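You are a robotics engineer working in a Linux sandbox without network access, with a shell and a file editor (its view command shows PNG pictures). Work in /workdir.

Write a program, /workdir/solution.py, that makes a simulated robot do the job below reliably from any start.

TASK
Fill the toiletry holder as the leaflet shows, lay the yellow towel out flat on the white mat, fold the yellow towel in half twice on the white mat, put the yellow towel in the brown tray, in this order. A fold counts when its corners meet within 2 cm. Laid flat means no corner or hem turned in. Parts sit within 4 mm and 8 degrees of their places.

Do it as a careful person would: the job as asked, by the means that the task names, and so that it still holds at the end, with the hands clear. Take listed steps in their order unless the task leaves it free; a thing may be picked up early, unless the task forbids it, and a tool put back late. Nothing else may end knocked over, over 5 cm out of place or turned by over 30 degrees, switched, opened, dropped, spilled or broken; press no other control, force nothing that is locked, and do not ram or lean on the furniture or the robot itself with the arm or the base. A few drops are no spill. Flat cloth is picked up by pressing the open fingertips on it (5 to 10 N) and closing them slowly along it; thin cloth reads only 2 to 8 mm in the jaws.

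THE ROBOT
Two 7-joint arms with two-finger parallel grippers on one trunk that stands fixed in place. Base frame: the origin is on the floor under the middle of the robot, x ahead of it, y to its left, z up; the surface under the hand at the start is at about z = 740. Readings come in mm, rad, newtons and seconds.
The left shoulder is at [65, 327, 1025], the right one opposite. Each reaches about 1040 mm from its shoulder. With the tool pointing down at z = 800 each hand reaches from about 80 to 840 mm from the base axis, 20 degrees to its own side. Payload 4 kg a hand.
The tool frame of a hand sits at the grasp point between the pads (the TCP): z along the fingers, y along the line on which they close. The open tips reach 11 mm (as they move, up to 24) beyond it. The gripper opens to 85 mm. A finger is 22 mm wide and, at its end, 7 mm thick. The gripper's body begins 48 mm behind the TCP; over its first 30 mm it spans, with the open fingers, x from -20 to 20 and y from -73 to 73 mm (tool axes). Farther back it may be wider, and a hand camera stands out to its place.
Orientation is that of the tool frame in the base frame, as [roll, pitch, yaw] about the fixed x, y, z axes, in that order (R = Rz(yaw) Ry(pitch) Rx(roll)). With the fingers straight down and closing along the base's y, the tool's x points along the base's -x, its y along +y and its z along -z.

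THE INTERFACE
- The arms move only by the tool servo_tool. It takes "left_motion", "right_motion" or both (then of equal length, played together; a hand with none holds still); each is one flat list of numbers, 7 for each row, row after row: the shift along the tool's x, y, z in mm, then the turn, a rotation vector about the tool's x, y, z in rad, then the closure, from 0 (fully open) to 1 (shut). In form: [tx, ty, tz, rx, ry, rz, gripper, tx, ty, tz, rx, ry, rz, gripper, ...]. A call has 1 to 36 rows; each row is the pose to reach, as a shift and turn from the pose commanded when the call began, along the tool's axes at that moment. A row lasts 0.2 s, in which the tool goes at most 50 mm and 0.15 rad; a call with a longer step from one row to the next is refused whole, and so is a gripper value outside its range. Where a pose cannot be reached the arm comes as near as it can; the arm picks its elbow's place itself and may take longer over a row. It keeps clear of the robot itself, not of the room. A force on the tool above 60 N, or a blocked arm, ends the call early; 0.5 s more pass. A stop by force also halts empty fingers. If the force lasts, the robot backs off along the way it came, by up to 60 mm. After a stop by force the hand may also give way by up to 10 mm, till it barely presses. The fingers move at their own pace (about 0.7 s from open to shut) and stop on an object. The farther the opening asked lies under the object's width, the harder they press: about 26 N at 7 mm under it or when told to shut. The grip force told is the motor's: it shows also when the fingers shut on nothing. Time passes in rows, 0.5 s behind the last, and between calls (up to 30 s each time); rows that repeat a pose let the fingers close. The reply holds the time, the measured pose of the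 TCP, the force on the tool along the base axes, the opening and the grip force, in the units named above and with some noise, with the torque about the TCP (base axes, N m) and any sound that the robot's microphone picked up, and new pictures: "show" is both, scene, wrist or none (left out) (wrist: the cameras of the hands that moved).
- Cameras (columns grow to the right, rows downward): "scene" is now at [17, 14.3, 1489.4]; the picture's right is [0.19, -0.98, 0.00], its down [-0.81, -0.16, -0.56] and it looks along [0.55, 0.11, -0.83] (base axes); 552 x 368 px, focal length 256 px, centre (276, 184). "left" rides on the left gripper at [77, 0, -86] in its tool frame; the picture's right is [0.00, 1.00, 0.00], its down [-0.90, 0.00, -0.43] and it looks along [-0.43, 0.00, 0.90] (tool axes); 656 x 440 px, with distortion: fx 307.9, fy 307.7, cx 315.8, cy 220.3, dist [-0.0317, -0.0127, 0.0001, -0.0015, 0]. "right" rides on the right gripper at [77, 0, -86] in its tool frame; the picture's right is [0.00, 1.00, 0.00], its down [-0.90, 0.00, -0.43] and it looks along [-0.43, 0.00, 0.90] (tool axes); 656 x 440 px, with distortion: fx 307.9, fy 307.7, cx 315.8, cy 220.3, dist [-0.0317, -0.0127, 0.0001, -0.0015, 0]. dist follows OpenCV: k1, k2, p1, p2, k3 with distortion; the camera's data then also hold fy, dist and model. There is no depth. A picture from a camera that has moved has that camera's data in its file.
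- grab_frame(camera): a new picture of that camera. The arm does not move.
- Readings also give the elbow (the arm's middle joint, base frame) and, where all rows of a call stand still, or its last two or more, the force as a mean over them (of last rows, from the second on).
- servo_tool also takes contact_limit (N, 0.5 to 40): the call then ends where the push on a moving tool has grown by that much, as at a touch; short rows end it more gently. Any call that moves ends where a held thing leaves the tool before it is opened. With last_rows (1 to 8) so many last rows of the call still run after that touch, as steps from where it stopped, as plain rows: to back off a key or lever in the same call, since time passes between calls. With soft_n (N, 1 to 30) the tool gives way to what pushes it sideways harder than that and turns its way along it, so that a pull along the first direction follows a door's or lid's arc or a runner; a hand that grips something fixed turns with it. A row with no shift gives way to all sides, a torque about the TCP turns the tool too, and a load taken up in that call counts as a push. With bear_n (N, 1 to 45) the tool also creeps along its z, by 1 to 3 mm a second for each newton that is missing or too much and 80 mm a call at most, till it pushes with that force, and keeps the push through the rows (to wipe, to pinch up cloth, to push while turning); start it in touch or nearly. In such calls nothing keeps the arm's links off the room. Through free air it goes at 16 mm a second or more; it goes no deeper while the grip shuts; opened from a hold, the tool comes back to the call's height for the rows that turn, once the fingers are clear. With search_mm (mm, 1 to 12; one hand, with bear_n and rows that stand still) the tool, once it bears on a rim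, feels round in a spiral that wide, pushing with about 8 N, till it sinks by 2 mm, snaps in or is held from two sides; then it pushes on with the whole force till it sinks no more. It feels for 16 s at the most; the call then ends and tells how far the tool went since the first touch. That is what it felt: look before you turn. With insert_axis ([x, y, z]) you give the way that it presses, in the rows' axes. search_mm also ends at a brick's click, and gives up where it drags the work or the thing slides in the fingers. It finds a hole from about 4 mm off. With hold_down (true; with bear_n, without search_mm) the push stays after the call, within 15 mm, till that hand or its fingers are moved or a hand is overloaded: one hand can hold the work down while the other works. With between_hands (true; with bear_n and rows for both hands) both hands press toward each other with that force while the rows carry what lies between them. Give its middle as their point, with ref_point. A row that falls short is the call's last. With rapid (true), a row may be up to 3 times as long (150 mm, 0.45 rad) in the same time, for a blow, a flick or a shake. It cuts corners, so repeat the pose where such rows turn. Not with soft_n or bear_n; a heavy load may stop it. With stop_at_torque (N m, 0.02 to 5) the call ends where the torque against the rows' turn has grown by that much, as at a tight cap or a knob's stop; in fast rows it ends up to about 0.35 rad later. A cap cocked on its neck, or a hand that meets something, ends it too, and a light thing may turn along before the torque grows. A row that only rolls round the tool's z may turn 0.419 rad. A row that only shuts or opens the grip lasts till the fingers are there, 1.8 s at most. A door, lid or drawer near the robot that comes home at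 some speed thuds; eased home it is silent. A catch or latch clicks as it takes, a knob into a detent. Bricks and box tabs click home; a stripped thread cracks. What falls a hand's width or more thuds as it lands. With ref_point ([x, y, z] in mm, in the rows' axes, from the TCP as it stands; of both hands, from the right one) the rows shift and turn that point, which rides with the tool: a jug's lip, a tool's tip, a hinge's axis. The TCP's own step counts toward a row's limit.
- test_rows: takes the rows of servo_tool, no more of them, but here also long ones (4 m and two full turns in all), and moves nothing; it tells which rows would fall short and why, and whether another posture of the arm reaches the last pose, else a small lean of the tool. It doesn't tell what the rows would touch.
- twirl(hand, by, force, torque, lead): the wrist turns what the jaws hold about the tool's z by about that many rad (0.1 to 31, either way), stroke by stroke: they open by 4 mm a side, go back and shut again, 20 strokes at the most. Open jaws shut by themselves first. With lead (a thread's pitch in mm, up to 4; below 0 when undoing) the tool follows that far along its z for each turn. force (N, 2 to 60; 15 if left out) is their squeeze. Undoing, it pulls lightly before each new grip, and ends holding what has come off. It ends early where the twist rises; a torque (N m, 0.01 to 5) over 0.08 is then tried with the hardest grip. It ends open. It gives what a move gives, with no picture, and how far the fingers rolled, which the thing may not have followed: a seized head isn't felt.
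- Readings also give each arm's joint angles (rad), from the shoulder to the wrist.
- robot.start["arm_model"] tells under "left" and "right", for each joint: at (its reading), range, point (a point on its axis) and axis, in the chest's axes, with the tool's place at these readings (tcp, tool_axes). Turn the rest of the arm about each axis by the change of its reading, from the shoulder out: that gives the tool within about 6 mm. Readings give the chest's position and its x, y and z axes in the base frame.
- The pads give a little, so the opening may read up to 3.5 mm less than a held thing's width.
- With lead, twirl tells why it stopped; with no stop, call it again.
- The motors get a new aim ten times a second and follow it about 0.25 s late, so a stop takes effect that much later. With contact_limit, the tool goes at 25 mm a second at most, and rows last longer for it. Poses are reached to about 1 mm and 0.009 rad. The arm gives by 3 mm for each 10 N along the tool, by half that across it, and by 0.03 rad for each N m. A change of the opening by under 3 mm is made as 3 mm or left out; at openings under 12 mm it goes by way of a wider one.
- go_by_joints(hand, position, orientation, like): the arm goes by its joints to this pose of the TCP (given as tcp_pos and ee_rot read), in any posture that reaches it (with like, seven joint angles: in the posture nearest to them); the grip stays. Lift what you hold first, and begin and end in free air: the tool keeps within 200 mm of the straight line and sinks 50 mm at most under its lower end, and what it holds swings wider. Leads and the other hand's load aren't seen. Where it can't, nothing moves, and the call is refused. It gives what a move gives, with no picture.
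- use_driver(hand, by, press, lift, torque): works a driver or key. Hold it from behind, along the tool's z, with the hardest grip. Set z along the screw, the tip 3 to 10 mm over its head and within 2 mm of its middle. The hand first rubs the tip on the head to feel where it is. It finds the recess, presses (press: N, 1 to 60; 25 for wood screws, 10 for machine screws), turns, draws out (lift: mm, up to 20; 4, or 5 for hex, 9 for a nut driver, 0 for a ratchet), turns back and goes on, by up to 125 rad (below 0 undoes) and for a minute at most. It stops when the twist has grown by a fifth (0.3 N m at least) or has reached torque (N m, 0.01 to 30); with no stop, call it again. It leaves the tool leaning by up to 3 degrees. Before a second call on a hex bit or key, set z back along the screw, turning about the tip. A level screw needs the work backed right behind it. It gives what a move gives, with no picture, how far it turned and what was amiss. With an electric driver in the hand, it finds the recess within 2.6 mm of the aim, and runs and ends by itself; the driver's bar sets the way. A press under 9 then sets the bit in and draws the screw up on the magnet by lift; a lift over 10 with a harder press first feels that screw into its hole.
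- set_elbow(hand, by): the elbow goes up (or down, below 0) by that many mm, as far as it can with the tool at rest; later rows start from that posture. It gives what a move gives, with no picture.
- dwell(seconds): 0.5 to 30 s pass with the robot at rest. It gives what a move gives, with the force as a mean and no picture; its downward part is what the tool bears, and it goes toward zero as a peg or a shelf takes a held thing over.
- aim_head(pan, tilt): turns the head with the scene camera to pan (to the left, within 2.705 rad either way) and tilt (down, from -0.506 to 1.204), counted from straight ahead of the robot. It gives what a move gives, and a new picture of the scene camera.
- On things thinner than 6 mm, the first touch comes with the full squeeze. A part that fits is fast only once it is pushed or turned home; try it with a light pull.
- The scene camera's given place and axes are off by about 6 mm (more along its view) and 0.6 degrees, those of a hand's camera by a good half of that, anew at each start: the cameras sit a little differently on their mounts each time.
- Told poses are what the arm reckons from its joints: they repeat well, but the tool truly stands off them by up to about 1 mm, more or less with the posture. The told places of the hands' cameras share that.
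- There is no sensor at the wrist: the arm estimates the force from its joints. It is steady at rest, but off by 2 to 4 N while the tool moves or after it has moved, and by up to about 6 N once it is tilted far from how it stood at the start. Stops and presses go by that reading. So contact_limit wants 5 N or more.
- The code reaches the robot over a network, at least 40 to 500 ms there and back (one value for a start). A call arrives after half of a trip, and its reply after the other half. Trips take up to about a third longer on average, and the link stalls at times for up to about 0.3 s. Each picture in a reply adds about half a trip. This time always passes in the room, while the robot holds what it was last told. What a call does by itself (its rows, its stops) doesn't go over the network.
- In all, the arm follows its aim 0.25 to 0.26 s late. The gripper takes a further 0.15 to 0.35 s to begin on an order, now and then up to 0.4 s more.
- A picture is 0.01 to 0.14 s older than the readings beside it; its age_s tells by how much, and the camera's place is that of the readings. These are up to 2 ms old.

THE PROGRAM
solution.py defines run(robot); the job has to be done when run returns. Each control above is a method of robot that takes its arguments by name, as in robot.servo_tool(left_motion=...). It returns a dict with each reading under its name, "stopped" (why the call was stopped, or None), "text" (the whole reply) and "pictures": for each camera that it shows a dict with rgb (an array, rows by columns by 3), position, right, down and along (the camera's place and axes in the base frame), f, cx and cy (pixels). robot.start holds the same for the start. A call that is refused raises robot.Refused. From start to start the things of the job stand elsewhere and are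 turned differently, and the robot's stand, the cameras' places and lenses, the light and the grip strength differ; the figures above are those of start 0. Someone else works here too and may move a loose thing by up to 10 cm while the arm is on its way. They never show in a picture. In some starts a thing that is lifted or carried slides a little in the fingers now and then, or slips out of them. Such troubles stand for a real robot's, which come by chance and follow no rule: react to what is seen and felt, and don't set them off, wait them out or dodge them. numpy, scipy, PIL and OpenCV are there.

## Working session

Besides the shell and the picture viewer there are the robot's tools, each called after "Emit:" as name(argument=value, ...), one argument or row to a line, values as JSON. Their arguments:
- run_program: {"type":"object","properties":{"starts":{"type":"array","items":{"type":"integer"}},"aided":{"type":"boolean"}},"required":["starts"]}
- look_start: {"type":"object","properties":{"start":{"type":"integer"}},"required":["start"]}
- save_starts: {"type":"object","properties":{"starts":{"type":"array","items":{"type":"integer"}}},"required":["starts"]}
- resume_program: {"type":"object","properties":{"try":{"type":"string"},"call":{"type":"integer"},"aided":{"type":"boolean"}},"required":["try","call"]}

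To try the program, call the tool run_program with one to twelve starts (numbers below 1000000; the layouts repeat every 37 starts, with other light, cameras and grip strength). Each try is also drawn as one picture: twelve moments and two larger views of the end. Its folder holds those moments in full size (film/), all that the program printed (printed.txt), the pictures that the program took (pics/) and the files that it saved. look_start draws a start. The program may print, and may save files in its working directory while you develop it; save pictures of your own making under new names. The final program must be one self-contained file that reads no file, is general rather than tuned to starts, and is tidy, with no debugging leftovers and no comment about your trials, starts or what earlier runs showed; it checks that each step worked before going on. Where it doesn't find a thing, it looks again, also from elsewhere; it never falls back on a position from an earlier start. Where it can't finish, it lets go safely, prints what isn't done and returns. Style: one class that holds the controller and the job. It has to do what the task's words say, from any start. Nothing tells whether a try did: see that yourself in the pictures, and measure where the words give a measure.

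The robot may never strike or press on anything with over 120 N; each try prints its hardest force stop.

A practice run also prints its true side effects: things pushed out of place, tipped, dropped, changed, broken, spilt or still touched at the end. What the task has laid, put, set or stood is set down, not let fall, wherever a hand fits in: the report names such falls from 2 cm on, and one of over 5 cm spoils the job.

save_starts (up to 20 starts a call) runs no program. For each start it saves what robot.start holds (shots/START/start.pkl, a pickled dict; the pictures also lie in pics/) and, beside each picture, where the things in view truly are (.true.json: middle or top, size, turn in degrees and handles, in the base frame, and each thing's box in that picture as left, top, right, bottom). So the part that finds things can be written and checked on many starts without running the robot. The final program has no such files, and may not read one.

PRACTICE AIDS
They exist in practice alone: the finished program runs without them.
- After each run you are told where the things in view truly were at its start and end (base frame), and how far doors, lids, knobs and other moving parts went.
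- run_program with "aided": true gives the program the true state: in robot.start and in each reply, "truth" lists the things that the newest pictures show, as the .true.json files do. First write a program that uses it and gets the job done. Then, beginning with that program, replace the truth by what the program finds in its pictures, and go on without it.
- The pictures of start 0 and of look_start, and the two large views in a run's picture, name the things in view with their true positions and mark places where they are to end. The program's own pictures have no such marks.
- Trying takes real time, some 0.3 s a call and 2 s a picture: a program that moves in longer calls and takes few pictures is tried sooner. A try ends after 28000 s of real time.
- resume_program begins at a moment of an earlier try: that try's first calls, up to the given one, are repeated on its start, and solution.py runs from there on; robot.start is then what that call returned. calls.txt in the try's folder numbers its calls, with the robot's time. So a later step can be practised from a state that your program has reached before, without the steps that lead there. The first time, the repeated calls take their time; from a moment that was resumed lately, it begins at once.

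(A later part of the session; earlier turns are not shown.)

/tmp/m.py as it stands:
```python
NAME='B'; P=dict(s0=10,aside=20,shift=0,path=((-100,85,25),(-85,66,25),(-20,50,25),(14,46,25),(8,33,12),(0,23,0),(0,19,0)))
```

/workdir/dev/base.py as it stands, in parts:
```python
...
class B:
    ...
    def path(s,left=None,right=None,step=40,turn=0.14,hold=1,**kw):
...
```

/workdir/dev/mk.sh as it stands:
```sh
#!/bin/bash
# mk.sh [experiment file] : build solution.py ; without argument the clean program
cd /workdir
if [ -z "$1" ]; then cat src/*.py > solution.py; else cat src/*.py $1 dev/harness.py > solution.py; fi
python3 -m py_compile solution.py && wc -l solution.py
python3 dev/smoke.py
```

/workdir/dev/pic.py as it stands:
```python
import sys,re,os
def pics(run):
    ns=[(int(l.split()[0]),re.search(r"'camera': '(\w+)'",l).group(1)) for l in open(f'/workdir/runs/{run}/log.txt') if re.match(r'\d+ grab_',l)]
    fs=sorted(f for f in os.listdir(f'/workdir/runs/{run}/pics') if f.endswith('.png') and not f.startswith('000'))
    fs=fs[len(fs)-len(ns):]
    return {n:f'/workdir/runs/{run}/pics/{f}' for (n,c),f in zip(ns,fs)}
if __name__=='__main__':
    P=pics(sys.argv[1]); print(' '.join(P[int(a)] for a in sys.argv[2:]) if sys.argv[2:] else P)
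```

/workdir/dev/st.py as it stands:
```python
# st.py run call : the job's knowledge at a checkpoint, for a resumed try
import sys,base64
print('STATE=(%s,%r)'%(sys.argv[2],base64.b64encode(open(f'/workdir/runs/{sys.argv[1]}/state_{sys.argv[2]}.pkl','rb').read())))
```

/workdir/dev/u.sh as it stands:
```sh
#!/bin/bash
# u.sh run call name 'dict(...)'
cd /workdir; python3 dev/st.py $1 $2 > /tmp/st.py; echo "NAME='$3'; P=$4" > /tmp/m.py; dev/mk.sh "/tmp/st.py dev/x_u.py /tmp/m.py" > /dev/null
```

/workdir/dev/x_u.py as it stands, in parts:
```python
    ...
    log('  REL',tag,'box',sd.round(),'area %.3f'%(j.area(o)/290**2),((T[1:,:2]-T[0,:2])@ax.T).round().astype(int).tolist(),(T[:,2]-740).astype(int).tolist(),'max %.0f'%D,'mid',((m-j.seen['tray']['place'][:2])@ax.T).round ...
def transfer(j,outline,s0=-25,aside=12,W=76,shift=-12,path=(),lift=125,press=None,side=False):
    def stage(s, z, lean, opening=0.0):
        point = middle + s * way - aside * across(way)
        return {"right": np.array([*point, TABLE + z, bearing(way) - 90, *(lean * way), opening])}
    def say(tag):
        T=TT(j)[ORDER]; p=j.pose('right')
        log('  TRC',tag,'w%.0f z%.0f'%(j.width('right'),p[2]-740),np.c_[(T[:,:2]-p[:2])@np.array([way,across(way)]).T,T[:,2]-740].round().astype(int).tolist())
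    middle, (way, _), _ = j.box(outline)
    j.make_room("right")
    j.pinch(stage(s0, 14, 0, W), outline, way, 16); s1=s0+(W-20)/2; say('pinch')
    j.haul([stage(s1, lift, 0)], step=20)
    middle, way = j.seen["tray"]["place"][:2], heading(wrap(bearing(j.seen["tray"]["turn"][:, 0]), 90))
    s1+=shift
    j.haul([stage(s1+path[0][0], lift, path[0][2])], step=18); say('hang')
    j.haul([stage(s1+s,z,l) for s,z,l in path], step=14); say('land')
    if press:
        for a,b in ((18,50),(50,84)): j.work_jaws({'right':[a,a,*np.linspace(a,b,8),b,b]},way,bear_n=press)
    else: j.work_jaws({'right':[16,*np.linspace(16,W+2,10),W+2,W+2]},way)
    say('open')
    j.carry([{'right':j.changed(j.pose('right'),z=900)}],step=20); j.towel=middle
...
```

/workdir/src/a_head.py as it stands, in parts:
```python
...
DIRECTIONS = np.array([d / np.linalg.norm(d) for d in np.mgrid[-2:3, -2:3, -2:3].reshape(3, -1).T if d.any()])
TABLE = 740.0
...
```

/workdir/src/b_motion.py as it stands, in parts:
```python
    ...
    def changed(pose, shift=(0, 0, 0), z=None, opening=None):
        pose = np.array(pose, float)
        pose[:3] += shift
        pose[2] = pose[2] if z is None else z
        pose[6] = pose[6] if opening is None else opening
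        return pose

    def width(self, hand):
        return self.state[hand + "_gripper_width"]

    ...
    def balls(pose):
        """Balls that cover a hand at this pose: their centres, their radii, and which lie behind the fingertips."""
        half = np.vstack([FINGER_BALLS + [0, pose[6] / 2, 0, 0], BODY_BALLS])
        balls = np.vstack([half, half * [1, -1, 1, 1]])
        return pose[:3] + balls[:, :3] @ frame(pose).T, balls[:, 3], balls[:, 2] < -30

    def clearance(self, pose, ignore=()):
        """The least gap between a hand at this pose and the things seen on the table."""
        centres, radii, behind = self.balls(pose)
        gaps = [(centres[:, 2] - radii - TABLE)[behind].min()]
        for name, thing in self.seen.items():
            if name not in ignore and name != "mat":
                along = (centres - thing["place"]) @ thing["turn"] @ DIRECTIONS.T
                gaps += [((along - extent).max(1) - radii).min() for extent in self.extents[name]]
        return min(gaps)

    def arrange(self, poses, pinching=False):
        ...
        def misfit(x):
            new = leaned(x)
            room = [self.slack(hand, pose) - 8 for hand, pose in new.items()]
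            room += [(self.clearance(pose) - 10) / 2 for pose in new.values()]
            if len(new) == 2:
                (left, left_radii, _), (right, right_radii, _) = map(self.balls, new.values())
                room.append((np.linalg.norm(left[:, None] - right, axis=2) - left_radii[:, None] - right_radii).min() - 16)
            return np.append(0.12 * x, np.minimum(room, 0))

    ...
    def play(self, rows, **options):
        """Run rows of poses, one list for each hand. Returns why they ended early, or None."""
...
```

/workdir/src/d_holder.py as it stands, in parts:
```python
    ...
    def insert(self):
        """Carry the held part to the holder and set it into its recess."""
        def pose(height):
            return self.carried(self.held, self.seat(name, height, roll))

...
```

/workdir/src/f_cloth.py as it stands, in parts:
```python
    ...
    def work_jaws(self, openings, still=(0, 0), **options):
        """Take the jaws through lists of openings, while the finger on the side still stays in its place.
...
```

Emit:
resume_program(
  try="063_start2",
  call=98,
  aided=true,
)

```text
start 2: the program ran to its end; ended at 295 s after 17 calls; force stops 0; side effects: none; picture: runs/064_start2/film.png
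truly, at the start (base frame, mm): toiletry holder middle [404.0, 402.0, 754.0], turned -101.0 degrees; orange hair wash bottle middle [669.0, 343.0, 783.0], turned 16.0 degrees; green hair balm bottle middle [597.0, 391.0, 783.0], turned 157.0 degrees; blue shower gel bottle middle [451.0, 589.0, 783.0], turned 10.0 degrees; purple hand cream bottle middle [576.0, 561.0, 783.0], turned -25.0 degrees; red bath foam bottle middle [680.0, 470.0, 783.0], turned -89.0 degrees; pink soap bar middle [505.0, 535.0, 762.0], turned 165.0 degrees; yellow towel middle [424.0, -325.0, 752.0], its own corners [[338.0, -226.0, 743.0], [426.0, -498.0, 745.0], [502.0, -411.0, 743.0], [425.0, -158.0, 761.0]], 46% lying open; white mat top [530.0, 100.0, 742.0], turned -90.0 degrees; brown tray top [691.0, -243.0, 745.0], turned -59.0 degrees; toiletry leaflet middle [881.0, 290.0, 873.0], turned -104.0 degrees
truly, at the end (base frame, mm): toiletry holder middle [404.0, 402.0, 754.0], turned -101.0 degrees; orange hair wash bottle middle [669.0, 343.0, 783.0], turned 16.0 degrees; green hair balm bottle middle [597.0, 391.0, 783.0], turned 157.0 degrees; blue shower gel bottle middle [451.0, 589.0, 783.0], turned 10.0 degrees; purple hand cream bottle middle [576.0, 561.0, 783.0], turned -25.0 degrees; red bath foam bottle middle [680.0, 470.0, 783.0], turned -89.0 degrees; pink soap bar middle [505.0, 535.0, 762.0], turned 165.0 degrees; yellow towel middle [695.0, -245.0, 763.0], its own corners [[779.0, -292.0, 758.0], [759.0, -298.0, 774.0], [767.0, -302.0, 748.0], [770.0, -292.0, 754.0]], 22% lying open; white mat top [530.0, 100.0, 742.0], turned -90.0 degrees; brown tray top [691.0, -243.0, 745.0], turned -59.0 degrees; brown tray middle [691.0, -243.0, 752.0], turned -59.0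 degrees
```

```bash
cd /workdir; dev/u.sh 063_start2 98 B 'dict(s0=10,aside=20,shift=0,path=((-100,85,25),(-85,66,25),(-20,50,25),(14,46,25),(8,33,12),(0,23,0),(0,19,0)))'
```

```text
(no output)
```

Emit:
resume_program(
  try="063_start2",
  call=98,
  aided=true,
)

```text
start 2: the program ran to its end; ended at 297 s after 17 calls; force stops 0; side effects: none; picture: runs/065_start2/film.png
truly, at the start (base frame, mm): toiletry holder middle [404.0, 402.0, 754.0], turned -101.0 degrees; orange hair wash bottle middle [669.0, 343.0, 783.0], turned 16.0 degrees; green hair balm bottle middle [597.0, 391.0, 783.0], turned 157.0 degrees; blue shower gel bottle middle [451.0, 589.0, 783.0], turned 10.0 degrees; purple hand cream bottle middle [576.0, 561.0, 783.0], turned -25.0 degrees; red bath foam bottle middle [680.0, 470.0, 783.0], turned -89.0 degrees; pink soap bar middle [505.0, 535.0, 762.0], turned 165.0 degrees; yellow towel middle [424.0, -325.0, 752.0], its own corners [[338.0, -226.0, 743.0], [426.0, -498.0, 745.0], [502.0, -411.0, 743.0], [425.0, -158.0, 761.0]], 46% lying open; white mat top [530.0, 100.0, 742.0], turned -90.0 degrees; brown tray top [691.0, -243.0, 745.0], turned -59.0 degrees; toiletry leaflet middle [881.0, 290.0, 873.0], turned -104.0 degrees
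truly, at the end (base frame, mm): toiletry holder middle [404.0, 402.0, 754.0], turned -101.0 degrees; orange hair wash bottle middle [669.0, 343.0, 783.0], turned 16.0 degrees; green hair balm bottle middle [597.0, 391.0, 783.0], turned 157.0 degrees; blue shower gel bottle middle [451.0, 589.0, 783.0], turned 10.0 degrees; purple hand cream bottle middle [576.0, 561.0, 783.0], turned -25.0 degrees; red bath foam bottle middle [680.0, 470.0, 783.0], turned -89.0 degrees; pink soap bar middle [505.0, 535.0, 762.0], turned 165.0 degrees; yellow towel middle [700.0, -245.0, 762.0], its own corners [[795.0, -267.0, 760.0], [779.0, -280.0, 773.0], [795.0, -260.0, 748.0], [791.0, -263.0, 755.0]], 25% lying open; white mat top [530.0, 100.0, 742.0], turned -90.0 degrees; brown tray top [691.0, -243.0, 745.0], turned -59.0 degrees; brown tray middle [691.0, -243.0, 752.0], turned -59.0 degrees
```

```bash
cd /workdir; grep -h -E 'REL|TRC|Error|Setback' runs/06[45]*/log.txt | cut -c1-200
```

```text
  REL before box [156. 151.] area 0.259 [[1, 1], [9, -4], [-9, -2]] [5, 11, 14, 31] max 18 mid [-132.  250.]
  TRC pinch w20 z14 [[60, -62, 5], [60, -60, 11], [68, -64, 14], [50, -62, 33]]
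  TRC hang w19 z125 [[6, -68, 59], [28, -58, 67], [37, -72, 76], [49, -59, 108]]
  TRC land w19 z23 [[47, -75, 8], [55, -68, 13], [63, -72, 17], [46, -64, 36]]
  TRC open w78 z23 [[75, -78, 8], [83, -71, 14], [91, -75, 18], [70, -70, 35]]
  REL after A box [146. 157.] area 0.221 [[6, 9], [14, 6], [-6, 6]] [8, 14, 18, 34] max 21 mid [ 6. -1.]
  REL before box [156. 151.] area 0.259 [[1, 1], [9, -4], [-9, -2]] [5, 11, 14, 31] max 18 mid [-132.  250.]
  TRC pinch w20 z16 [[34, -47, 5], [35, -45, 12], [45, -46, 16], [40, -40, 31]]
  TRC hang w19 z124 [[24, -50, 90], [32, -48, 109], [34, -53, 116], [30, -46, 143]]
  TRC land w18 z28 [[32, -50, 8], [32, -48, 19], [35, -52, 25], [33, -41, 51]]
  TRC open w78 z24 [[70, -44, 9], [63, -46, 15], [65, -52, 20], [43, -54, 34]]
  REL after B box [155. 155.] area 0.253 [[-5, -1], [-3, -6], [-24, -9]] [8, 15, 20, 33] max 26 mid [ 6. -6.]
```

```bash
cd /workdir; ls runs/065_start2/pics runs/065_start2/film | tr '\n' ' '; cat dev/crop.py
```

```text
runs/065_start2/film: 00_250s.png 01_250s.png 02_267s.png 03_267s.png 04_267s.png 05_267s.png 06_283s.png 07_283s.png 08_283s.png 09_283s.png 10_297s.png 11_297s.png  runs/065_start2/pics: 131_left.json 131_left.png 135_right.json 135_right.png 147_right.json 147_right.png # crop.py cols run:n,n,... : the part of hand pictures round the fingertips
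import sys,re; sys.path.insert(0,'/workdir/dev')
from pic import pics
from PIL import Image,ImageDraw
import os
cols=int(sys.argv[1]); B=eval(os.environ.get('B','(176,130,456,340)')); K=float(os.environ.get('K',1.3)); ims=[]
for a in sys.argv[2:]:
    run,ns=a.split(':'); P=pics(run)
    for n in ns.split(','):
        i=Image.open(P[int(n)]).convert('RGB').crop(B); i=i.resize((int(i.width*K),int(i.height*K)),Image.BICUBIC); ImageDraw.Draw(i).text((3,3),run[:3]+run[9:]+':'+n,fill=(255,0,0)); ims.append(i)
w,h=ims[0].size; M=Image.new('RGB',(w*cols,h*((len(ims)+cols-1)//cols)))
for k,i in enumerate(ims): M.paste(i,((k%cols)*w,(k//cols)*h))
M.save('/tmp/a.png')
```

View /workdir/runs/065_start2/film.png

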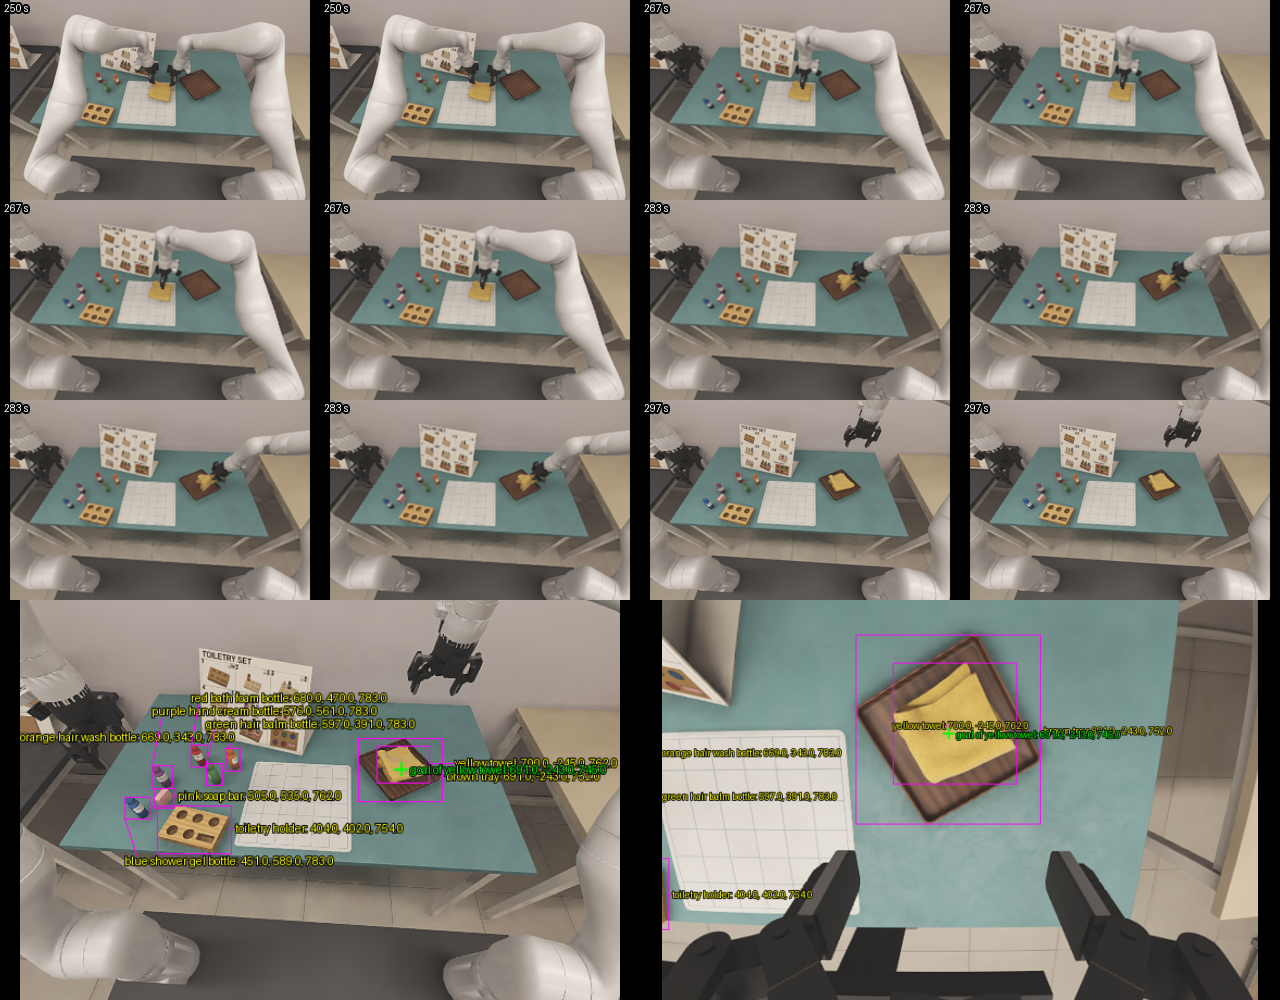

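```bash
cd /workdir; grep -E '^[0-9]+ servo' runs/065_start2/log.txt | tail -11 | cut -c1-150; cat dev/pic.py;  B="(200,40,480,260)" K=2 python3 dev/crop.py 2 065_start2:115 064_start2:115
```

```text
103 servo  r n17 p[610.8, 4.7, 837.0] F[-1.0, 0.4, -0.2] w77.2 g0.1  266.8 15
105 servo  r n2 p[611.8, 5.3, 802.0] F[-0.5, 0.0, 0.2] w77.2 g0.1  267.9 18
106 servo {'contact_limit': 7} r n6 p[613.3, 5.6, 777.3] F[-0.7, -0.3, 0.4] w77.2 g0.1  269.8 22
107 servo {'bear_n': 8} r n21 p[642.7, 2.0, 779.5] F[-3.3, 2.1, 9.1] w21.4 g14.4  275.1 49
108 servo  r n3 p[643.1, 1.9, 779.7] F[-3.5, 1.5, 7.9] w19.9 g21.6  276.3 57
109 servo  r n7 p[639.8, -0.9, 882.6] F[-2.0, 1.0, -1.1] w19.1 g20.2  278.3 67
110 servo  r n18 p[639.5, -296.5, 885.9] F[-2.9, -0.4, -0.9] w18.7 g18.9  282.6 92
111 servo  r n19 p[729.6, -236.8, 790.6] F[-0.9, 0.4, 3.0] w18.3 g18.5  287.0 115
112 servo  r n13 p[701.2, -254.1, 786.7] F[-1.6, 0.4, 1.2] w78.4 g0.1  291.3 138
113 servo  r n8 p[701.5, -254.6, 923.3] F[-1.2, -0.1, 0.0] w78.4 g0.1  293.5 143
114 servo  r n11 p[634.1, -241.6, 1099.5] F[-1.5, -0.1, -0.2] w84.6 g0.0  296.4 147
import sys,re,os
def pics(run):
    ns=[(int(l.split()[0]),re.search(r"'camera': '(\w+)'",l).group(1)) for l in open(f'/workdir/runs/{run}/log.txt') if re.match(r'\d+ grab_',l)]
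    fs=sorted(f for f in os.listdir(f'/workdir/runs/{run}/pics') if f.endswith('.png') and not f.startswith('000'))
    fs=fs[len(fs)-len(ns):]
    return {n:f'/workdir/runs/{run}/pics/{f}' for (n,c),f in zip(ns,fs)}
if __name__=='__main__':
    P=pics(sys.argv[1]); print(' '.join(P[int(a)] for a in sys.argv[2:]) if sys.argv[2:] else P)
```

View /tmp/a.png

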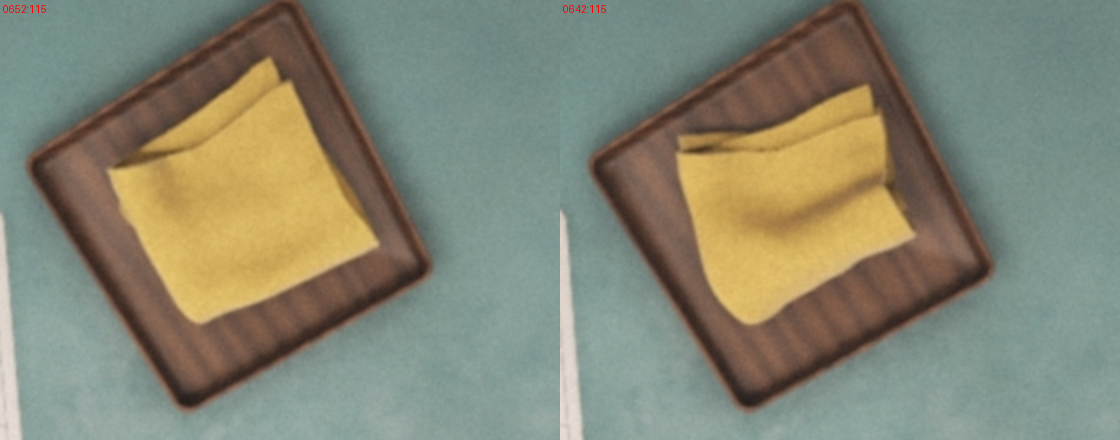

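```bash
cd /workdir; grep -n "clearance(" src/*.py | cut -c1-170; python3 - <<'E'
import sys; sys.path.insert(0,'/workdir/dev')
def sub(f,a,b):
    s=open(f).read(); assert s.count(a)==1,(a,s.count(a)); open(f,'w').write(s.replace(a,b))
sub('src/b_motion.py','''    def clearance(self, pose, ignore=()):
        """The least gap between a hand at this pose and the things seen on the table."""
        centres, radii, behind = self.balls(pose)
        gaps = [(centres[:, 2] - radii - TABLE)[behind].min()]
        for name, thing in self.seen.items():
            if name not in ignore and name != "mat":
                along = (centres - thing["place"]) @ thing["turn"] @ DIRECTIONS.T
                gaps += [((along - extent).max(1) - radii).min() for extent in self.extents[name]]
''','''    def clearance(self, pose, ignore=(), fingertips=True):
        """The least gap between a hand at this pose, with or without its fingertips, and the things on the table."""
        centres, radii, behind = self.balls(pose)
        gaps = [(centres[:, 2] - radii - TABLE)[behind].min()]
        for name, thing in self.seen.items():
            if name not in ignore and name != "mat":
                along = (centres - thing["place"]) @ thing["turn"] @ DIRECTIONS.T
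                gaps += [((along - extent).max(1) - radii)[behind | fingertips].min() for extent in self.extents[name]]
''')
sub('src/b_motion.py','(self.clearance(pose) - 10) / 2','(self.clearance(pose, fingertips=False) - 10) / 2')
sub('dev/x_u.py','press=None,side=False','press=None,k=1')
sub('dev/x_u.py','''8),b,b]},way,bear_n''','''8),b,b]},k*way,bear_n''')
sub('dev/x_u.py','''W+2,W+2]},way)''','''W+2,W+2]},k*way)''')
sub('dev/x_u.py','''(j.width('right'),p[2]-740)''','''(j.width('right'),p[2]-740),p[4:6].round(),'F%.0f'%j.state['right_ft_force'][2]''')
E
dev/u.sh 063_start2 98 C 'dict(s0=10,aside=20,shift=0,k=0.8,path=((-100,85,25),(-85,66,25),(-20,50,25),(14,46,25),(8,33,12),(0,23,0),(0,18,0)))'
```

```text
src/b_motion.py:46:    def clearance(self, pose, ignore=()):
src/b_motion.py:77:            room += [(self.clearance(pose) - 10) / 2 for pose in new.values()]
src/d_holder.py:131:        return min(reach, 0) * 20 + min(reach - 15, 0) * 0.1 + min(self.clearance(pose, [name]) - 6, 0)
```

Emit:
resume_program(
  try="063_start2",
  call=98,
  aided=true,
)

```text
start 2: the program ran to its end; ended at 296 s after 17 calls; force stops 0; side effects: none; picture: runs/066_start2/film.png
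truly, at the start (base frame, mm): toiletry holder middle [404.0, 402.0, 754.0], turned -101.0 degrees; orange hair wash bottle middle [669.0, 343.0, 783.0], turned 16.0 degrees; green hair balm bottle middle [597.0, 391.0, 783.0], turned 157.0 degrees; blue shower gel bottle middle [451.0, 589.0, 783.0], turned 10.0 degrees; purple hand cream bottle middle [576.0, 561.0, 783.0], turned -25.0 degrees; red bath foam bottle middle [680.0, 470.0, 783.0], turned -89.0 degrees; pink soap bar middle [505.0, 535.0, 762.0], turned 165.0 degrees; yellow towel middle [424.0, -325.0, 752.0], its own corners [[338.0, -226.0, 743.0], [426.0, -498.0, 745.0], [502.0, -411.0, 743.0], [425.0, -158.0, 761.0]], 46% lying open; white mat top [530.0, 100.0, 742.0], turned -90.0 degrees; brown tray top [691.0, -243.0, 745.0], turned -59.0 degrees; toiletry leaflet middle [881.0, 290.0, 873.0], turned -104.0 degrees
truly, at the end (base frame, mm): toiletry holder middle [404.0, 402.0, 754.0], turned -101.0 degrees; orange hair wash bottle middle [669.0, 343.0, 783.0], turned 16.0 degrees; green hair balm bottle middle [597.0, 391.0, 783.0], turned 157.0 degrees; blue shower gel bottle middle [451.0, 589.0, 783.0], turned 10.0 degrees; purple hand cream bottle middle [576.0, 561.0, 783.0], turned -25.0 degrees; red bath foam bottle middle [680.0, 470.0, 783.0], turned -89.0 degrees; pink soap bar middle [505.0, 535.0, 762.0], turned 165.0 degrees; yellow towel middle [714.0, -233.0, 764.0], its own corners [[804.0, -261.0, 758.0], [793.0, -266.0, 775.0], [794.0, -265.0, 748.0], [794.0, -260.0, 754.0]], 23% lying open; white mat top [530.0, 100.0, 742.0], turned -90.0 degrees; brown tray top [691.0, -243.0, 745.0], turned -59.0 degrees; brown tray middle [691.0, -243.0, 752.0], turned -59.0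 degrees
```

```bash
cd /workdir; dev/u.sh 063_start2 98 D 'dict(s0=2,aside=30,shift=0,k=0.8,path=((-95,80,25),(-80,60,25),(-20,50,25),(18,48,25),(10,35,12),(0,23,0),(0,18,0)))'
```

```text
(no output)
```

Emit:
resume_program(
  try="063_start2",
  call=98,
  aided=true,
)

```text
start 2: the program ran to its end; ended at 298 s after 17 calls; force stops 0; side effects: none; picture: runs/067_start2/film.png
truly, at the start (base frame, mm): toiletry holder middle [404.0, 402.0, 754.0], turned -101.0 degrees; orange hair wash bottle middle [669.0, 343.0, 783.0], turned 16.0 degrees; green hair balm bottle middle [597.0, 391.0, 783.0], turned 157.0 degrees; blue shower gel bottle middle [451.0, 589.0, 783.0], turned 10.0 degrees; purple hand cream bottle middle [576.0, 561.0, 783.0], turned -25.0 degrees; red bath foam bottle middle [680.0, 470.0, 783.0], turned -89.0 degrees; pink soap bar middle [505.0, 535.0, 762.0], turned 165.0 degrees; yellow towel middle [424.0, -325.0, 752.0], its own corners [[338.0, -226.0, 743.0], [426.0, -498.0, 745.0], [502.0, -411.0, 743.0], [425.0, -158.0, 761.0]], 46% lying open; white mat top [530.0, 100.0, 742.0], turned -90.0 degrees; brown tray top [691.0, -243.0, 745.0], turned -59.0 degrees; toiletry leaflet middle [881.0, 290.0, 873.0], turned -104.0 degrees
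truly, at the end (base frame, mm): toiletry holder middle [404.0, 402.0, 754.0], turned -101.0 degrees; orange hair wash bottle middle [669.0, 343.0, 783.0], turned 16.0 degrees; green hair balm bottle middle [597.0, 391.0, 783.0], turned 157.0 degrees; blue shower gel bottle middle [451.0, 589.0, 783.0], turned 10.0 degrees; purple hand cream bottle middle [576.0, 561.0, 783.0], turned -25.0 degrees; red bath foam bottle middle [680.0, 470.0, 783.0], turned -89.0 degrees; pink soap bar middle [505.0, 535.0, 762.0], turned 165.0 degrees; yellow towel middle [718.0, -231.0, 767.0], its own corners [[790.0, -279.0, 752.0], [783.0, -280.0, 772.0], [774.0, -277.0, 748.0], [778.0, -276.0, 753.0]], 19% lying open; white mat top [530.0, 100.0, 742.0], turned -90.0 degrees; brown tray top [691.0, -243.0, 745.0], turned -59.0 degrees; brown tray middle [691.0, -243.0, 752.0], turned -59.0 degrees
```

```bash
cd /workdir; grep -h -E 'REL|TRC|Error|Setback' runs/06[67]*/log.txt | cut -c1-200
```

```text
  REL before box [156. 151.] area 0.259 [[1, 1], [9, -4], [-9, -2]] [5, 11, 14, 31] max 18 mid [-132.  250.]
  TRC pinch w22 z16 [0. 0.] F8 [[26, -49, 5], [29, -47, 10], [41, -50, 14], [36, -43, 29]]
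  TRC hang w18 z126 [21. 12.] F-1 [[24, -52, 106], [28, -48, 113], [35, -53, 116], [31, -46, 142]]
  TRC land w18 z26 [1. 0.] F7 [[25, -51, 8], [29, -46, 14], [38, -51, 17], [37, -44, 33]]
  TRC open w78 z19 [0. 0.] F-1 [[57, -51, 8], [61, -47, 14], [68, -52, 18], [56, -50, 36]]
  REL after C box [139. 159.] area 0.239 [[2, 4], [11, -1], [-1, 0]] [8, 14, 18, 35] max 12 mid [25. -1.]
  REL before box [156. 151.] area 0.259 [[1, 1], [9, -4], [-9, -2]] [5, 11, 14, 31] max 18 mid [-132.  250.]
  TRC pinch w20 z16 [0. 0.] F8 [[32, -41, 5], [31, -40, 10], [41, -44, 16], [31, -40, 26]]
  TRC hang w19 z126 [22. 13.] F-0 [[19, -45, 93], [24, -45, 103], [31, -49, 103], [33, -39, 136]]
  TRC land w18 z28 [1. 0.] F10 [[32, -43, 8], [31, -42, 13], [40, -47, 17], [32, -42, 33]]
  TRC open w78 z19 [ 0. -0.] F1 [[52, -41, 8], [54, -41, 14], [64, -51, 15], [60, -42, 35]]
  REL after D box [137. 159.] area 0.194 [[4, -1], [14, -9], [7, -7]] [8, 13, 12, 32] max 16 mid [35.  1.]
```

```bash
cd /workdir; python3 - <<'E'
def sub(f,a,b):
    s=open(f).read(); assert s.count(a)==1,(a,s.count(a)); open(f,'w').write(s.replace(a,b))
sub('dev/x_u.py','press=None,k=1','press=None,k=1,sink=0')
sub('dev/x_u.py',"""    else: j.work_jaws({'right':[16,*np.linspace(16,W+2,10),W+2,W+2]},k*way)""","""    else:
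        p=j.pose('right'); os_=[16,*np.linspace(16,W+2,12),W+2,W+2]
        j.play({'right':[j.changed(p,[*(k*way*(16-o)/2),0.3*(i%2)-sink*(o/78)**2],opening=o) for i,o in enumerate(os_)]})""")
E
dev/u.sh 063_start2 98 E 'dict(s0=10,aside=20,shift=-10,k=0.8,sink=11,path=((-95,85,25),(-80,66,25),(-20,50,25),(14,46,25),(8,33,12),(0,23,0),(0,19,0)))'
```

```text
(no output)
```

Emit:
resume_program(
  try="063_start2",
  call=98,
  aided=true,
)

```text
start 2: the program ran to its end; ended at 298 s after 17 calls; force stops 0; side effects: none; picture: runs/068_start2/film.png
truly, at the start (base frame, mm): toiletry holder middle [404.0, 402.0, 754.0], turned -101.0 degrees; orange hair wash bottle middle [669.0, 343.0, 783.0], turned 16.0 degrees; green hair balm bottle middle [597.0, 391.0, 783.0], turned 157.0 degrees; blue shower gel bottle middle [451.0, 589.0, 783.0], turned 10.0 degrees; purple hand cream bottle middle [576.0, 561.0, 783.0], turned -25.0 degrees; red bath foam bottle middle [680.0, 470.0, 783.0], turned -89.0 degrees; pink soap bar middle [505.0, 535.0, 762.0], turned 165.0 degrees; yellow towel middle [424.0, -325.0, 752.0], its own corners [[338.0, -226.0, 743.0], [426.0, -498.0, 745.0], [502.0, -411.0, 743.0], [425.0, -158.0, 761.0]], 46% lying open; white mat top [530.0, 100.0, 742.0], turned -90.0 degrees; brown tray top [691.0, -243.0, 745.0], turned -59.0 degrees; toiletry leaflet middle [881.0, 290.0, 873.0], turned -104.0 degrees
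truly, at the end (base frame, mm): toiletry holder middle [404.0, 402.0, 754.0], turned -101.0 degrees; orange hair wash bottle middle [669.0, 343.0, 783.0], turned 16.0 degrees; green hair balm bottle middle [597.0, 391.0, 783.0], turned 157.0 degrees; blue shower gel bottle middle [451.0, 589.0, 783.0], turned 10.0 degrees; purple hand cream bottle middle [576.0, 561.0, 783.0], turned -25.0 degrees; red bath foam bottle middle [680.0, 470.0, 783.0], turned -89.0 degrees; pink soap bar middle [505.0, 535.0, 762.0], turned 165.0 degrees; yellow towel middle [713.0, -235.0, 768.0], its own corners [[789.0, -272.0, 758.0], [783.0, -275.0, 772.0], [783.0, -271.0, 748.0], [781.0, -271.0, 754.0]], 19% lying open; white mat top [530.0, 100.0, 742.0], turned -90.0 degrees; brown tray top [691.0, -243.0, 745.0], turned -59.0 degrees; brown tray middle [691.0, -243.0, 752.0], turned -59.0 degrees
```

```bash
cd /workdir; grep -h -E 'REL|TRC|Error|Setback' runs/068*/log.txt | cut -c1-200;  B="(200,40,480,260)" K=1.4 python3 dev/crop.py 3 066_start2:115 067_start2:115 068_start2:115
```

```text
  REL before box [156. 151.] area 0.259 [[1, 1], [9, -4], [-9, -2]] [5, 11, 14, 31] max 18 mid [-132.  250.]
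  TRC pinch w20 z15 [0. 0.] F8 [[35, -47, 5], [34, -45, 12], [44, -47, 19], [39, -42, 30]]
  TRC hang w19 z124 [22. 13.] F-1 [[27, -51, 96], [29, -49, 109], [34, -54, 114], [28, -47, 142]]
  TRC land w19 z29 [1. 0.] F9 [[33, -48, 8], [32, -46, 14], [37, -52, 19], [35, -45, 37]]
  TRC open w78 z10 [0. 0.] F3 [[64, -49, 8], [62, -46, 15], [69, -50, 21], [62, -46, 34]]
  REL after E box [129. 160.] area 0.197 [[-2, 1], [5, -4], [-2, -3]] [8, 14, 18, 32] max 8 mid [32. -4.]
```

View /tmp/a.png

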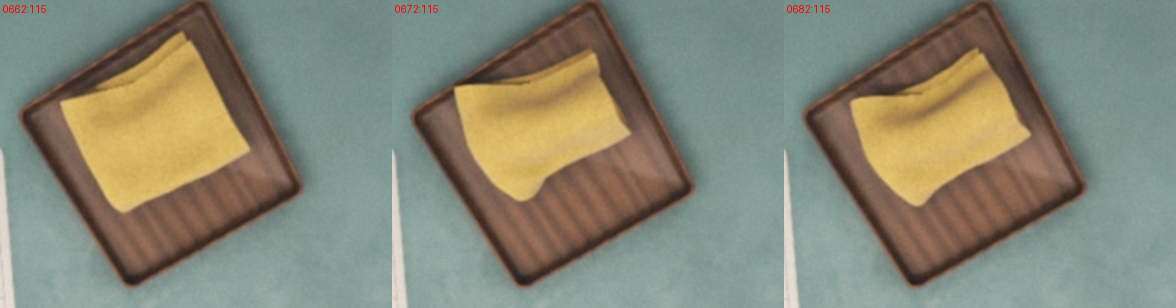

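```bash
cd /workdir; dev/u.sh 063_start2 98 F 'dict(s0=10,aside=20,shift=-6,k=0.8,sink=6,path=((-85,85,25),(-75,58,25),(-35,37,25),(4,34,22),(0,19,0)))'
```

```text
(no output)
```

Emit:
resume_program(
  try="063_start2",
  call=98,
  aided=true,
)

```text
start 2: the program ran to its end; ended at 297 s after 17 calls; force stops 0; side effects: none; picture: runs/069_start2/film.png
truly, at the start (base frame, mm): toiletry holder middle [404.0, 402.0, 754.0], turned -101.0 degrees; orange hair wash bottle middle [669.0, 343.0, 783.0], turned 16.0 degrees; green hair balm bottle middle [597.0, 391.0, 783.0], turned 157.0 degrees; blue shower gel bottle middle [451.0, 589.0, 783.0], turned 10.0 degrees; purple hand cream bottle middle [576.0, 561.0, 783.0], turned -25.0 degrees; red bath foam bottle middle [680.0, 470.0, 783.0], turned -89.0 degrees; pink soap bar middle [505.0, 535.0, 762.0], turned 165.0 degrees; yellow towel middle [424.0, -325.0, 752.0], its own corners [[338.0, -226.0, 743.0], [426.0, -498.0, 745.0], [502.0, -411.0, 743.0], [425.0, -158.0, 761.0]], 46% lying open; white mat top [530.0, 100.0, 742.0], turned -90.0 degrees; brown tray top [691.0, -243.0, 745.0], turned -59.0 degrees; toiletry leaflet middle [881.0, 290.0, 873.0], turned -104.0 degrees
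truly, at the end (base frame, mm): toiletry holder middle [404.0, 402.0, 754.0], turned -101.0 degrees; orange hair wash bottle middle [669.0, 343.0, 783.0], turned 16.0 degrees; green hair balm bottle middle [597.0, 391.0, 783.0], turned 157.0 degrees; blue shower gel bottle middle [451.0, 589.0, 783.0], turned 10.0 degrees; purple hand cream bottle middle [576.0, 561.0, 783.0], turned -25.0 degrees; red bath foam bottle middle [680.0, 470.0, 783.0], turned -89.0 degrees; pink soap bar middle [505.0, 535.0, 762.0], turned 165.0 degrees; yellow towel middle [705.0, -241.0, 764.0], its own corners [[799.0, -266.0, 753.0], [788.0, -275.0, 770.0], [762.0, -287.0, 748.0], [790.0, -260.0, 748.0]], 24% lying open; white mat top [530.0, 100.0, 742.0], turned -90.0 degrees; brown tray top [691.0, -243.0, 745.0], turned -59.0 degrees; brown tray middle [691.0, -243.0, 752.0], turned -59.0 degrees
```

```bash
cd /workdir; dev/u.sh 063_start2 98 G 'dict(s0=14,W=66,aside=20,shift=-6,k=0.8,sink=6,path=((-85,85,25),(-75,62,25),(-35,39,25),(4,34,22),(0,19,0)))'
```

```text
(no output)
```

Emit:
resume_program(
  try="063_start2",
  call=98,
  aided=true,
)

```text
start 2: the program ran to its end; ended at 296 s after 17 calls; force stops 0; side effects: none; picture: runs/070_start2/film.png
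truly, at the start (base frame, mm): toiletry holder middle [404.0, 402.0, 754.0], turned -101.0 degrees; orange hair wash bottle middle [669.0, 343.0, 783.0], turned 16.0 degrees; green hair balm bottle middle [597.0, 391.0, 783.0], turned 157.0 degrees; blue shower gel bottle middle [451.0, 589.0, 783.0], turned 10.0 degrees; purple hand cream bottle middle [576.0, 561.0, 783.0], turned -25.0 degrees; red bath foam bottle middle [680.0, 470.0, 783.0], turned -89.0 degrees; pink soap bar middle [505.0, 535.0, 762.0], turned 165.0 degrees; yellow towel middle [424.0, -325.0, 752.0], its own corners [[338.0, -226.0, 743.0], [426.0, -498.0, 745.0], [502.0, -411.0, 743.0], [425.0, -158.0, 761.0]], 46% lying open; white mat top [530.0, 100.0, 742.0], turned -90.0 degrees; brown tray top [691.0, -243.0, 745.0], turned -59.0 degrees; toiletry leaflet middle [881.0, 290.0, 873.0], turned -104.0 degrees
truly, at the end (base frame, mm): toiletry holder middle [404.0, 402.0, 754.0], turned -101.0 degrees; orange hair wash bottle middle [669.0, 343.0, 783.0], turned 16.0 degrees; green hair balm bottle middle [597.0, 391.0, 783.0], turned 157.0 degrees; blue shower gel bottle middle [451.0, 589.0, 783.0], turned 10.0 degrees; purple hand cream bottle middle [576.0, 561.0, 783.0], turned -25.0 degrees; red bath foam bottle middle [680.0, 470.0, 783.0], turned -89.0 degrees; pink soap bar middle [505.0, 535.0, 762.0], turned 165.0 degrees; yellow towel middle [694.0, -243.0, 760.0], its own corners [[788.0, -276.0, 751.0], [779.0, -280.0, 768.0], [767.0, -261.0, 748.0], [783.0, -269.0, 748.0]], 26% lying open; white mat top [530.0, 100.0, 742.0], turned -90.0 degrees; brown tray top [691.0, -243.0, 745.0], turned -59.0 degrees; brown tray middle [691.0, -243.0, 752.0], turned -59.0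 degrees
```

```bash
cd /workdir; grep -h -E 'REL|TRC|Error|Setback' runs/0{69,70}*/log.txt | cut -c1-200
```

```text
  REL before box [156. 151.] area 0.259 [[1, 1], [9, -4], [-9, -2]] [5, 11, 14, 31] max 18 mid [-132.  250.]
  TRC pinch w20 z15 [0. 1.] F9 [[33, -48, 5], [33, -46, 11], [44, -49, 16], [39, -42, 30]]
  TRC hang w19 z125 [21. 13.] F-1 [[26, -52, 95], [31, -50, 110], [34, -55, 115], [30, -46, 143]]
  TRC land w18 z25 [1. 0.] F5 [[-1, -51, 7], [35, -46, 9], [39, -51, 15], [37, -44, 32]]
  TRC open w78 z14 [ 0. -0.] F2 [[24, -51, 8], [63, -42, 10], [67, -52, 16], [54, -50, 33]]
  REL after F box [147. 160.] area 0.248 [[37, 11], [43, 1], [29, -2]] [8, 8, 13, 30] max 43 mid [14. -6.]
  REL before box [156. 151.] area 0.259 [[1, 1], [9, -4], [-9, -2]] [5, 11, 14, 31] max 18 mid [-132.  250.]
  TRC pinch w18 z15 [-0.  0.] F9 [[31, -48, 5], [32, -47, 11], [41, -49, 17], [35, -44, 29]]
  TRC hang w16 z125 [22. 12.] F-1 [[27, -50, 90], [36, -48, 106], [40, -52, 112], [33, -46, 139]]
  TRC land w15 z26 [1. 0.] F7 [[31, -32, 8], [41, -42, 12], [43, -47, 17], [36, -44, 33]]
  TRC open w68 z16 [0. 0.] F1 [[48, -31, 8], [59, -45, 12], [61, -52, 18], [51, -49, 34]]
  REL after G box [157. 159.] area 0.268 [[11, -14], [12, -23], [2, -22]] [8, 8, 11, 28] max 26 mid [-1. -2.]
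```

```bash
cd /workdir; dev/u.sh 063_start2 98 H 'dict(s0=12,W=76,aside=32,shift=-8,k=0.8,sink=6,path=((-75,85,42),(-70,60,42),(-35,39,42),(6,37,42),(0,19,0)))'
```

```text
(no output)
```

Emit:
resume_program(
  try="063_start2",
  call=98,
  aided=true,
)

```text
start 2: the program ran to its end; ended at 297 s after 17 calls; force stops 0; side effects: none; picture: runs/071_start2/film.png
truly, at the start (base frame, mm): toiletry holder middle [404.0, 402.0, 754.0], turned -101.0 degrees; orange hair wash bottle middle [669.0, 343.0, 783.0], turned 16.0 degrees; green hair balm bottle middle [597.0, 391.0, 783.0], turned 157.0 degrees; blue shower gel bottle middle [451.0, 589.0, 783.0], turned 10.0 degrees; purple hand cream bottle middle [576.0, 561.0, 783.0], turned -25.0 degrees; red bath foam bottle middle [680.0, 470.0, 783.0], turned -89.0 degrees; pink soap bar middle [505.0, 535.0, 762.0], turned 165.0 degrees; yellow towel middle [424.0, -325.0, 752.0], its own corners [[338.0, -226.0, 743.0], [426.0, -498.0, 745.0], [502.0, -411.0, 743.0], [425.0, -158.0, 761.0]], 46% lying open; white mat top [530.0, 100.0, 742.0], turned -90.0 degrees; brown tray top [691.0, -243.0, 745.0], turned -59.0 degrees; toiletry leaflet middle [881.0, 290.0, 873.0], turned -104.0 degrees
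truly, at the end (base frame, mm): toiletry holder middle [404.0, 402.0, 754.0], turned -101.0 degrees; orange hair wash bottle middle [669.0, 343.0, 783.0], turned 16.0 degrees; green hair balm bottle middle [597.0, 391.0, 783.0], turned 157.0 degrees; blue shower gel bottle middle [451.0, 589.0, 783.0], turned 10.0 degrees; purple hand cream bottle middle [576.0, 561.0, 783.0], turned -25.0 degrees; red bath foam bottle middle [680.0, 470.0, 783.0], turned -89.0 degrees; pink soap bar middle [505.0, 535.0, 762.0], turned 165.0 degrees; yellow towel middle [702.0, -240.0, 760.0], its own corners [[795.0, -273.0, 759.0], [780.0, -278.0, 773.0], [791.0, -271.0, 748.0], [791.0, -268.0, 754.0]], 26% lying open; white mat top [530.0, 100.0, 742.0], turned -90.0 degrees; brown tray top [691.0, -243.0, 745.0], turned -59.0 degrees; brown tray middle [691.0, -243.0, 752.0], turned -59.0 degrees
```

```bash
cd /workdir; dev/u.sh 063_start2 98 I 'dict(s0=13,W=70,aside=40,shift=-8,k=0.8,sink=6,path=((-75,85,35),(-70,62,35),(-35,41,35),(6,39,35),(0,19,0)))'
```

```text
(no output)
```

Emit:
resume_program(
  try="063_start2",
  call=98,
  aided=true,
)

```text
start 2: the program ran to its end; ended at 296 s after 17 calls; force stops 0; side effects: none; picture: runs/072_start2/film.png
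truly, at the start (base frame, mm): toiletry holder middle [404.0, 402.0, 754.0], turned -101.0 degrees; orange hair wash bottle middle [669.0, 343.0, 783.0], turned 16.0 degrees; green hair balm bottle middle [597.0, 391.0, 783.0], turned 157.0 degrees; blue shower gel bottle middle [451.0, 589.0, 783.0], turned 10.0 degrees; purple hand cream bottle middle [576.0, 561.0, 783.0], turned -25.0 degrees; red bath foam bottle middle [680.0, 470.0, 783.0], turned -89.0 degrees; pink soap bar middle [505.0, 535.0, 762.0], turned 165.0 degrees; yellow towel middle [424.0, -325.0, 752.0], its own corners [[338.0, -226.0, 743.0], [426.0, -498.0, 745.0], [502.0, -411.0, 743.0], [425.0, -158.0, 761.0]], 46% lying open; white mat top [530.0, 100.0, 742.0], turned -90.0 degrees; brown tray top [691.0, -243.0, 745.0], turned -59.0 degrees; toiletry leaflet middle [881.0, 290.0, 873.0], turned -104.0 degrees
truly, at the end (base frame, mm): toiletry holder middle [404.0, 402.0, 754.0], turned -101.0 degrees; orange hair wash bottle middle [669.0, 343.0, 783.0], turned 16.0 degrees; green hair balm bottle middle [597.0, 391.0, 783.0], turned 157.0 degrees; blue shower gel bottle middle [451.0, 589.0, 783.0], turned 10.0 degrees; purple hand cream bottle middle [576.0, 561.0, 783.0], turned -25.0 degrees; red bath foam bottle middle [680.0, 470.0, 783.0], turned -89.0 degrees; pink soap bar middle [505.0, 535.0, 762.0], turned 165.0 degrees; yellow towel middle [709.0, -235.0, 763.0], its own corners [[803.0, -257.0, 753.0], [796.0, -261.0, 776.0], [775.0, -276.0, 748.0], [794.0, -254.0, 750.0]], 24% lying open; white mat top [530.0, 100.0, 742.0], turned -90.0 degrees; brown tray top [691.0, -243.0, 745.0], turned -59.0 degrees; brown tray middle [691.0, -243.0, 752.0], turned -59.0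 degrees
```

```bash
cd /workdir; grep -h -E 'REL|TRC|Error|Setback' runs/07[12]*/log.txt | cut -c1-200;  B="(200,40,480,260)" K=1.2 python3 dev/crop.py 4 069_start2:115 070_start2:115 071_start2:115 072_start2:115
```

```text
  REL before box [156. 151.] area 0.259 [[1, 1], [9, -4], [-9, -2]] [5, 11, 14, 31] max 18 mid [-132.  250.]
  TRC pinch w17 z14 [0. 1.] F7 [[30, -37, 5], [30, -36, 11], [35, -41, 18], [27, -36, 27]]
  TRC hang w15 z125 [36. 21.] F-2 [[26, -41, 93], [36, -36, 116], [35, -45, 125], [21, -37, 143]]
  TRC land w14 z28 [ 1. -0.] F10 [[33, -40, 8], [33, -36, 14], [35, -43, 19], [28, -36, 35]]
  TRC open w78 z13 [-0. -0.] F2 [[62, -42, 8], [64, -39, 15], [64, -46, 20], [50, -40, 34]]
  REL after H box [157. 161.] area 0.263 [[1, 3], [3, -3], [-13, -2]] [8, 14, 19, 33] max 16 mid [14. -3.]
  REL before box [156. 151.] area 0.259 [[1, 1], [9, -4], [-9, -2]] [5, 11, 14, 31] max 18 mid [-132.  250.]
  TRC pinch w18 z16 [0. 0.] F8 [[27, -32, 5], [26, -30, 10], [33, -35, 20], [23, -32, 25]]
  TRC hang w17 z125 [31. 18.] F-2 [[31, -33, 102], [35, -31, 115], [33, -38, 122], [19, -33, 138]]
  TRC land w16 z28 [1. 0.] F10 [[33, -26, 16], [36, -28, 23], [33, -34, 30], [20, -31, 39]]
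  TRC open w72 z14 [ 0. -0.] F1 [[54, -24, 9], [53, -25, 15], [57, -35, 21], [48, -30, 34]]
  REL after I box [142. 157.] area 0.247 [[28, 8], [34, 0], [26, 1]] [8, 10, 13, 36] max 34 mid [21. -1.]
```

View /tmp/a.png

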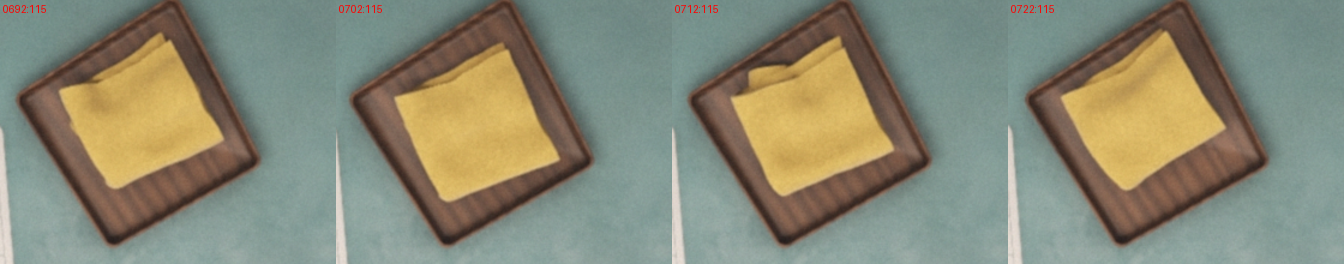

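```bash
cd /workdir; dev/u.sh 063_start2 98 J 'dict(s0=18,W=68,aside=18,shift=-10,k=0.7,sink=5,path=((-75,90,42),(-70,70,42),(-30,48,42),(12,46,42),(4,32,25),(0,19,0)))'
```

```text
(no output)
```

Emit:
resume_program(
  try="063_start2",
  call=98,
  aided=true,
)

```text
start 2: the program ran to its end; ended at 297 s after 17 calls; force stops 0; side effects: none; picture: runs/073_start2/film.png
truly, at the start (base frame, mm): toiletry holder middle [404.0, 402.0, 754.0], turned -101.0 degrees; orange hair wash bottle middle [669.0, 343.0, 783.0], turned 16.0 degrees; green hair balm bottle middle [597.0, 391.0, 783.0], turned 157.0 degrees; blue shower gel bottle middle [451.0, 589.0, 783.0], turned 10.0 degrees; purple hand cream bottle middle [576.0, 561.0, 783.0], turned -25.0 degrees; red bath foam bottle middle [680.0, 470.0, 783.0], turned -89.0 degrees; pink soap bar middle [505.0, 535.0, 762.0], turned 165.0 degrees; yellow towel middle [424.0, -325.0, 752.0], its own corners [[338.0, -226.0, 743.0], [426.0, -498.0, 745.0], [502.0, -411.0, 743.0], [425.0, -158.0, 761.0]], 46% lying open; white mat top [530.0, 100.0, 742.0], turned -90.0 degrees; brown tray top [691.0, -243.0, 745.0], turned -59.0 degrees; toiletry leaflet middle [881.0, 290.0, 873.0], turned -104.0 degrees
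truly, at the end (base frame, mm): toiletry holder middle [404.0, 402.0, 754.0], turned -101.0 degrees; orange hair wash bottle middle [669.0, 343.0, 783.0], turned 16.0 degrees; green hair balm bottle middle [597.0, 391.0, 783.0], turned 157.0 degrees; blue shower gel bottle middle [451.0, 589.0, 783.0], turned 10.0 degrees; purple hand cream bottle middle [576.0, 561.0, 783.0], turned -25.0 degrees; red bath foam bottle middle [680.0, 470.0, 783.0], turned -89.0 degrees; pink soap bar middle [505.0, 535.0, 762.0], turned 165.0 degrees; yellow towel middle [715.0, -237.0, 765.0], its own corners [[799.0, -262.0, 761.0], [794.0, -264.0, 780.0], [792.0, -261.0, 748.0], [791.0, -262.0, 758.0]], 23% lying open; white mat top [530.0, 100.0, 742.0], turned -90.0 degrees; brown tray top [691.0, -243.0, 745.0], turned -59.0 degrees; brown tray middle [691.0, -243.0, 752.0], turned -59.0 degrees
```

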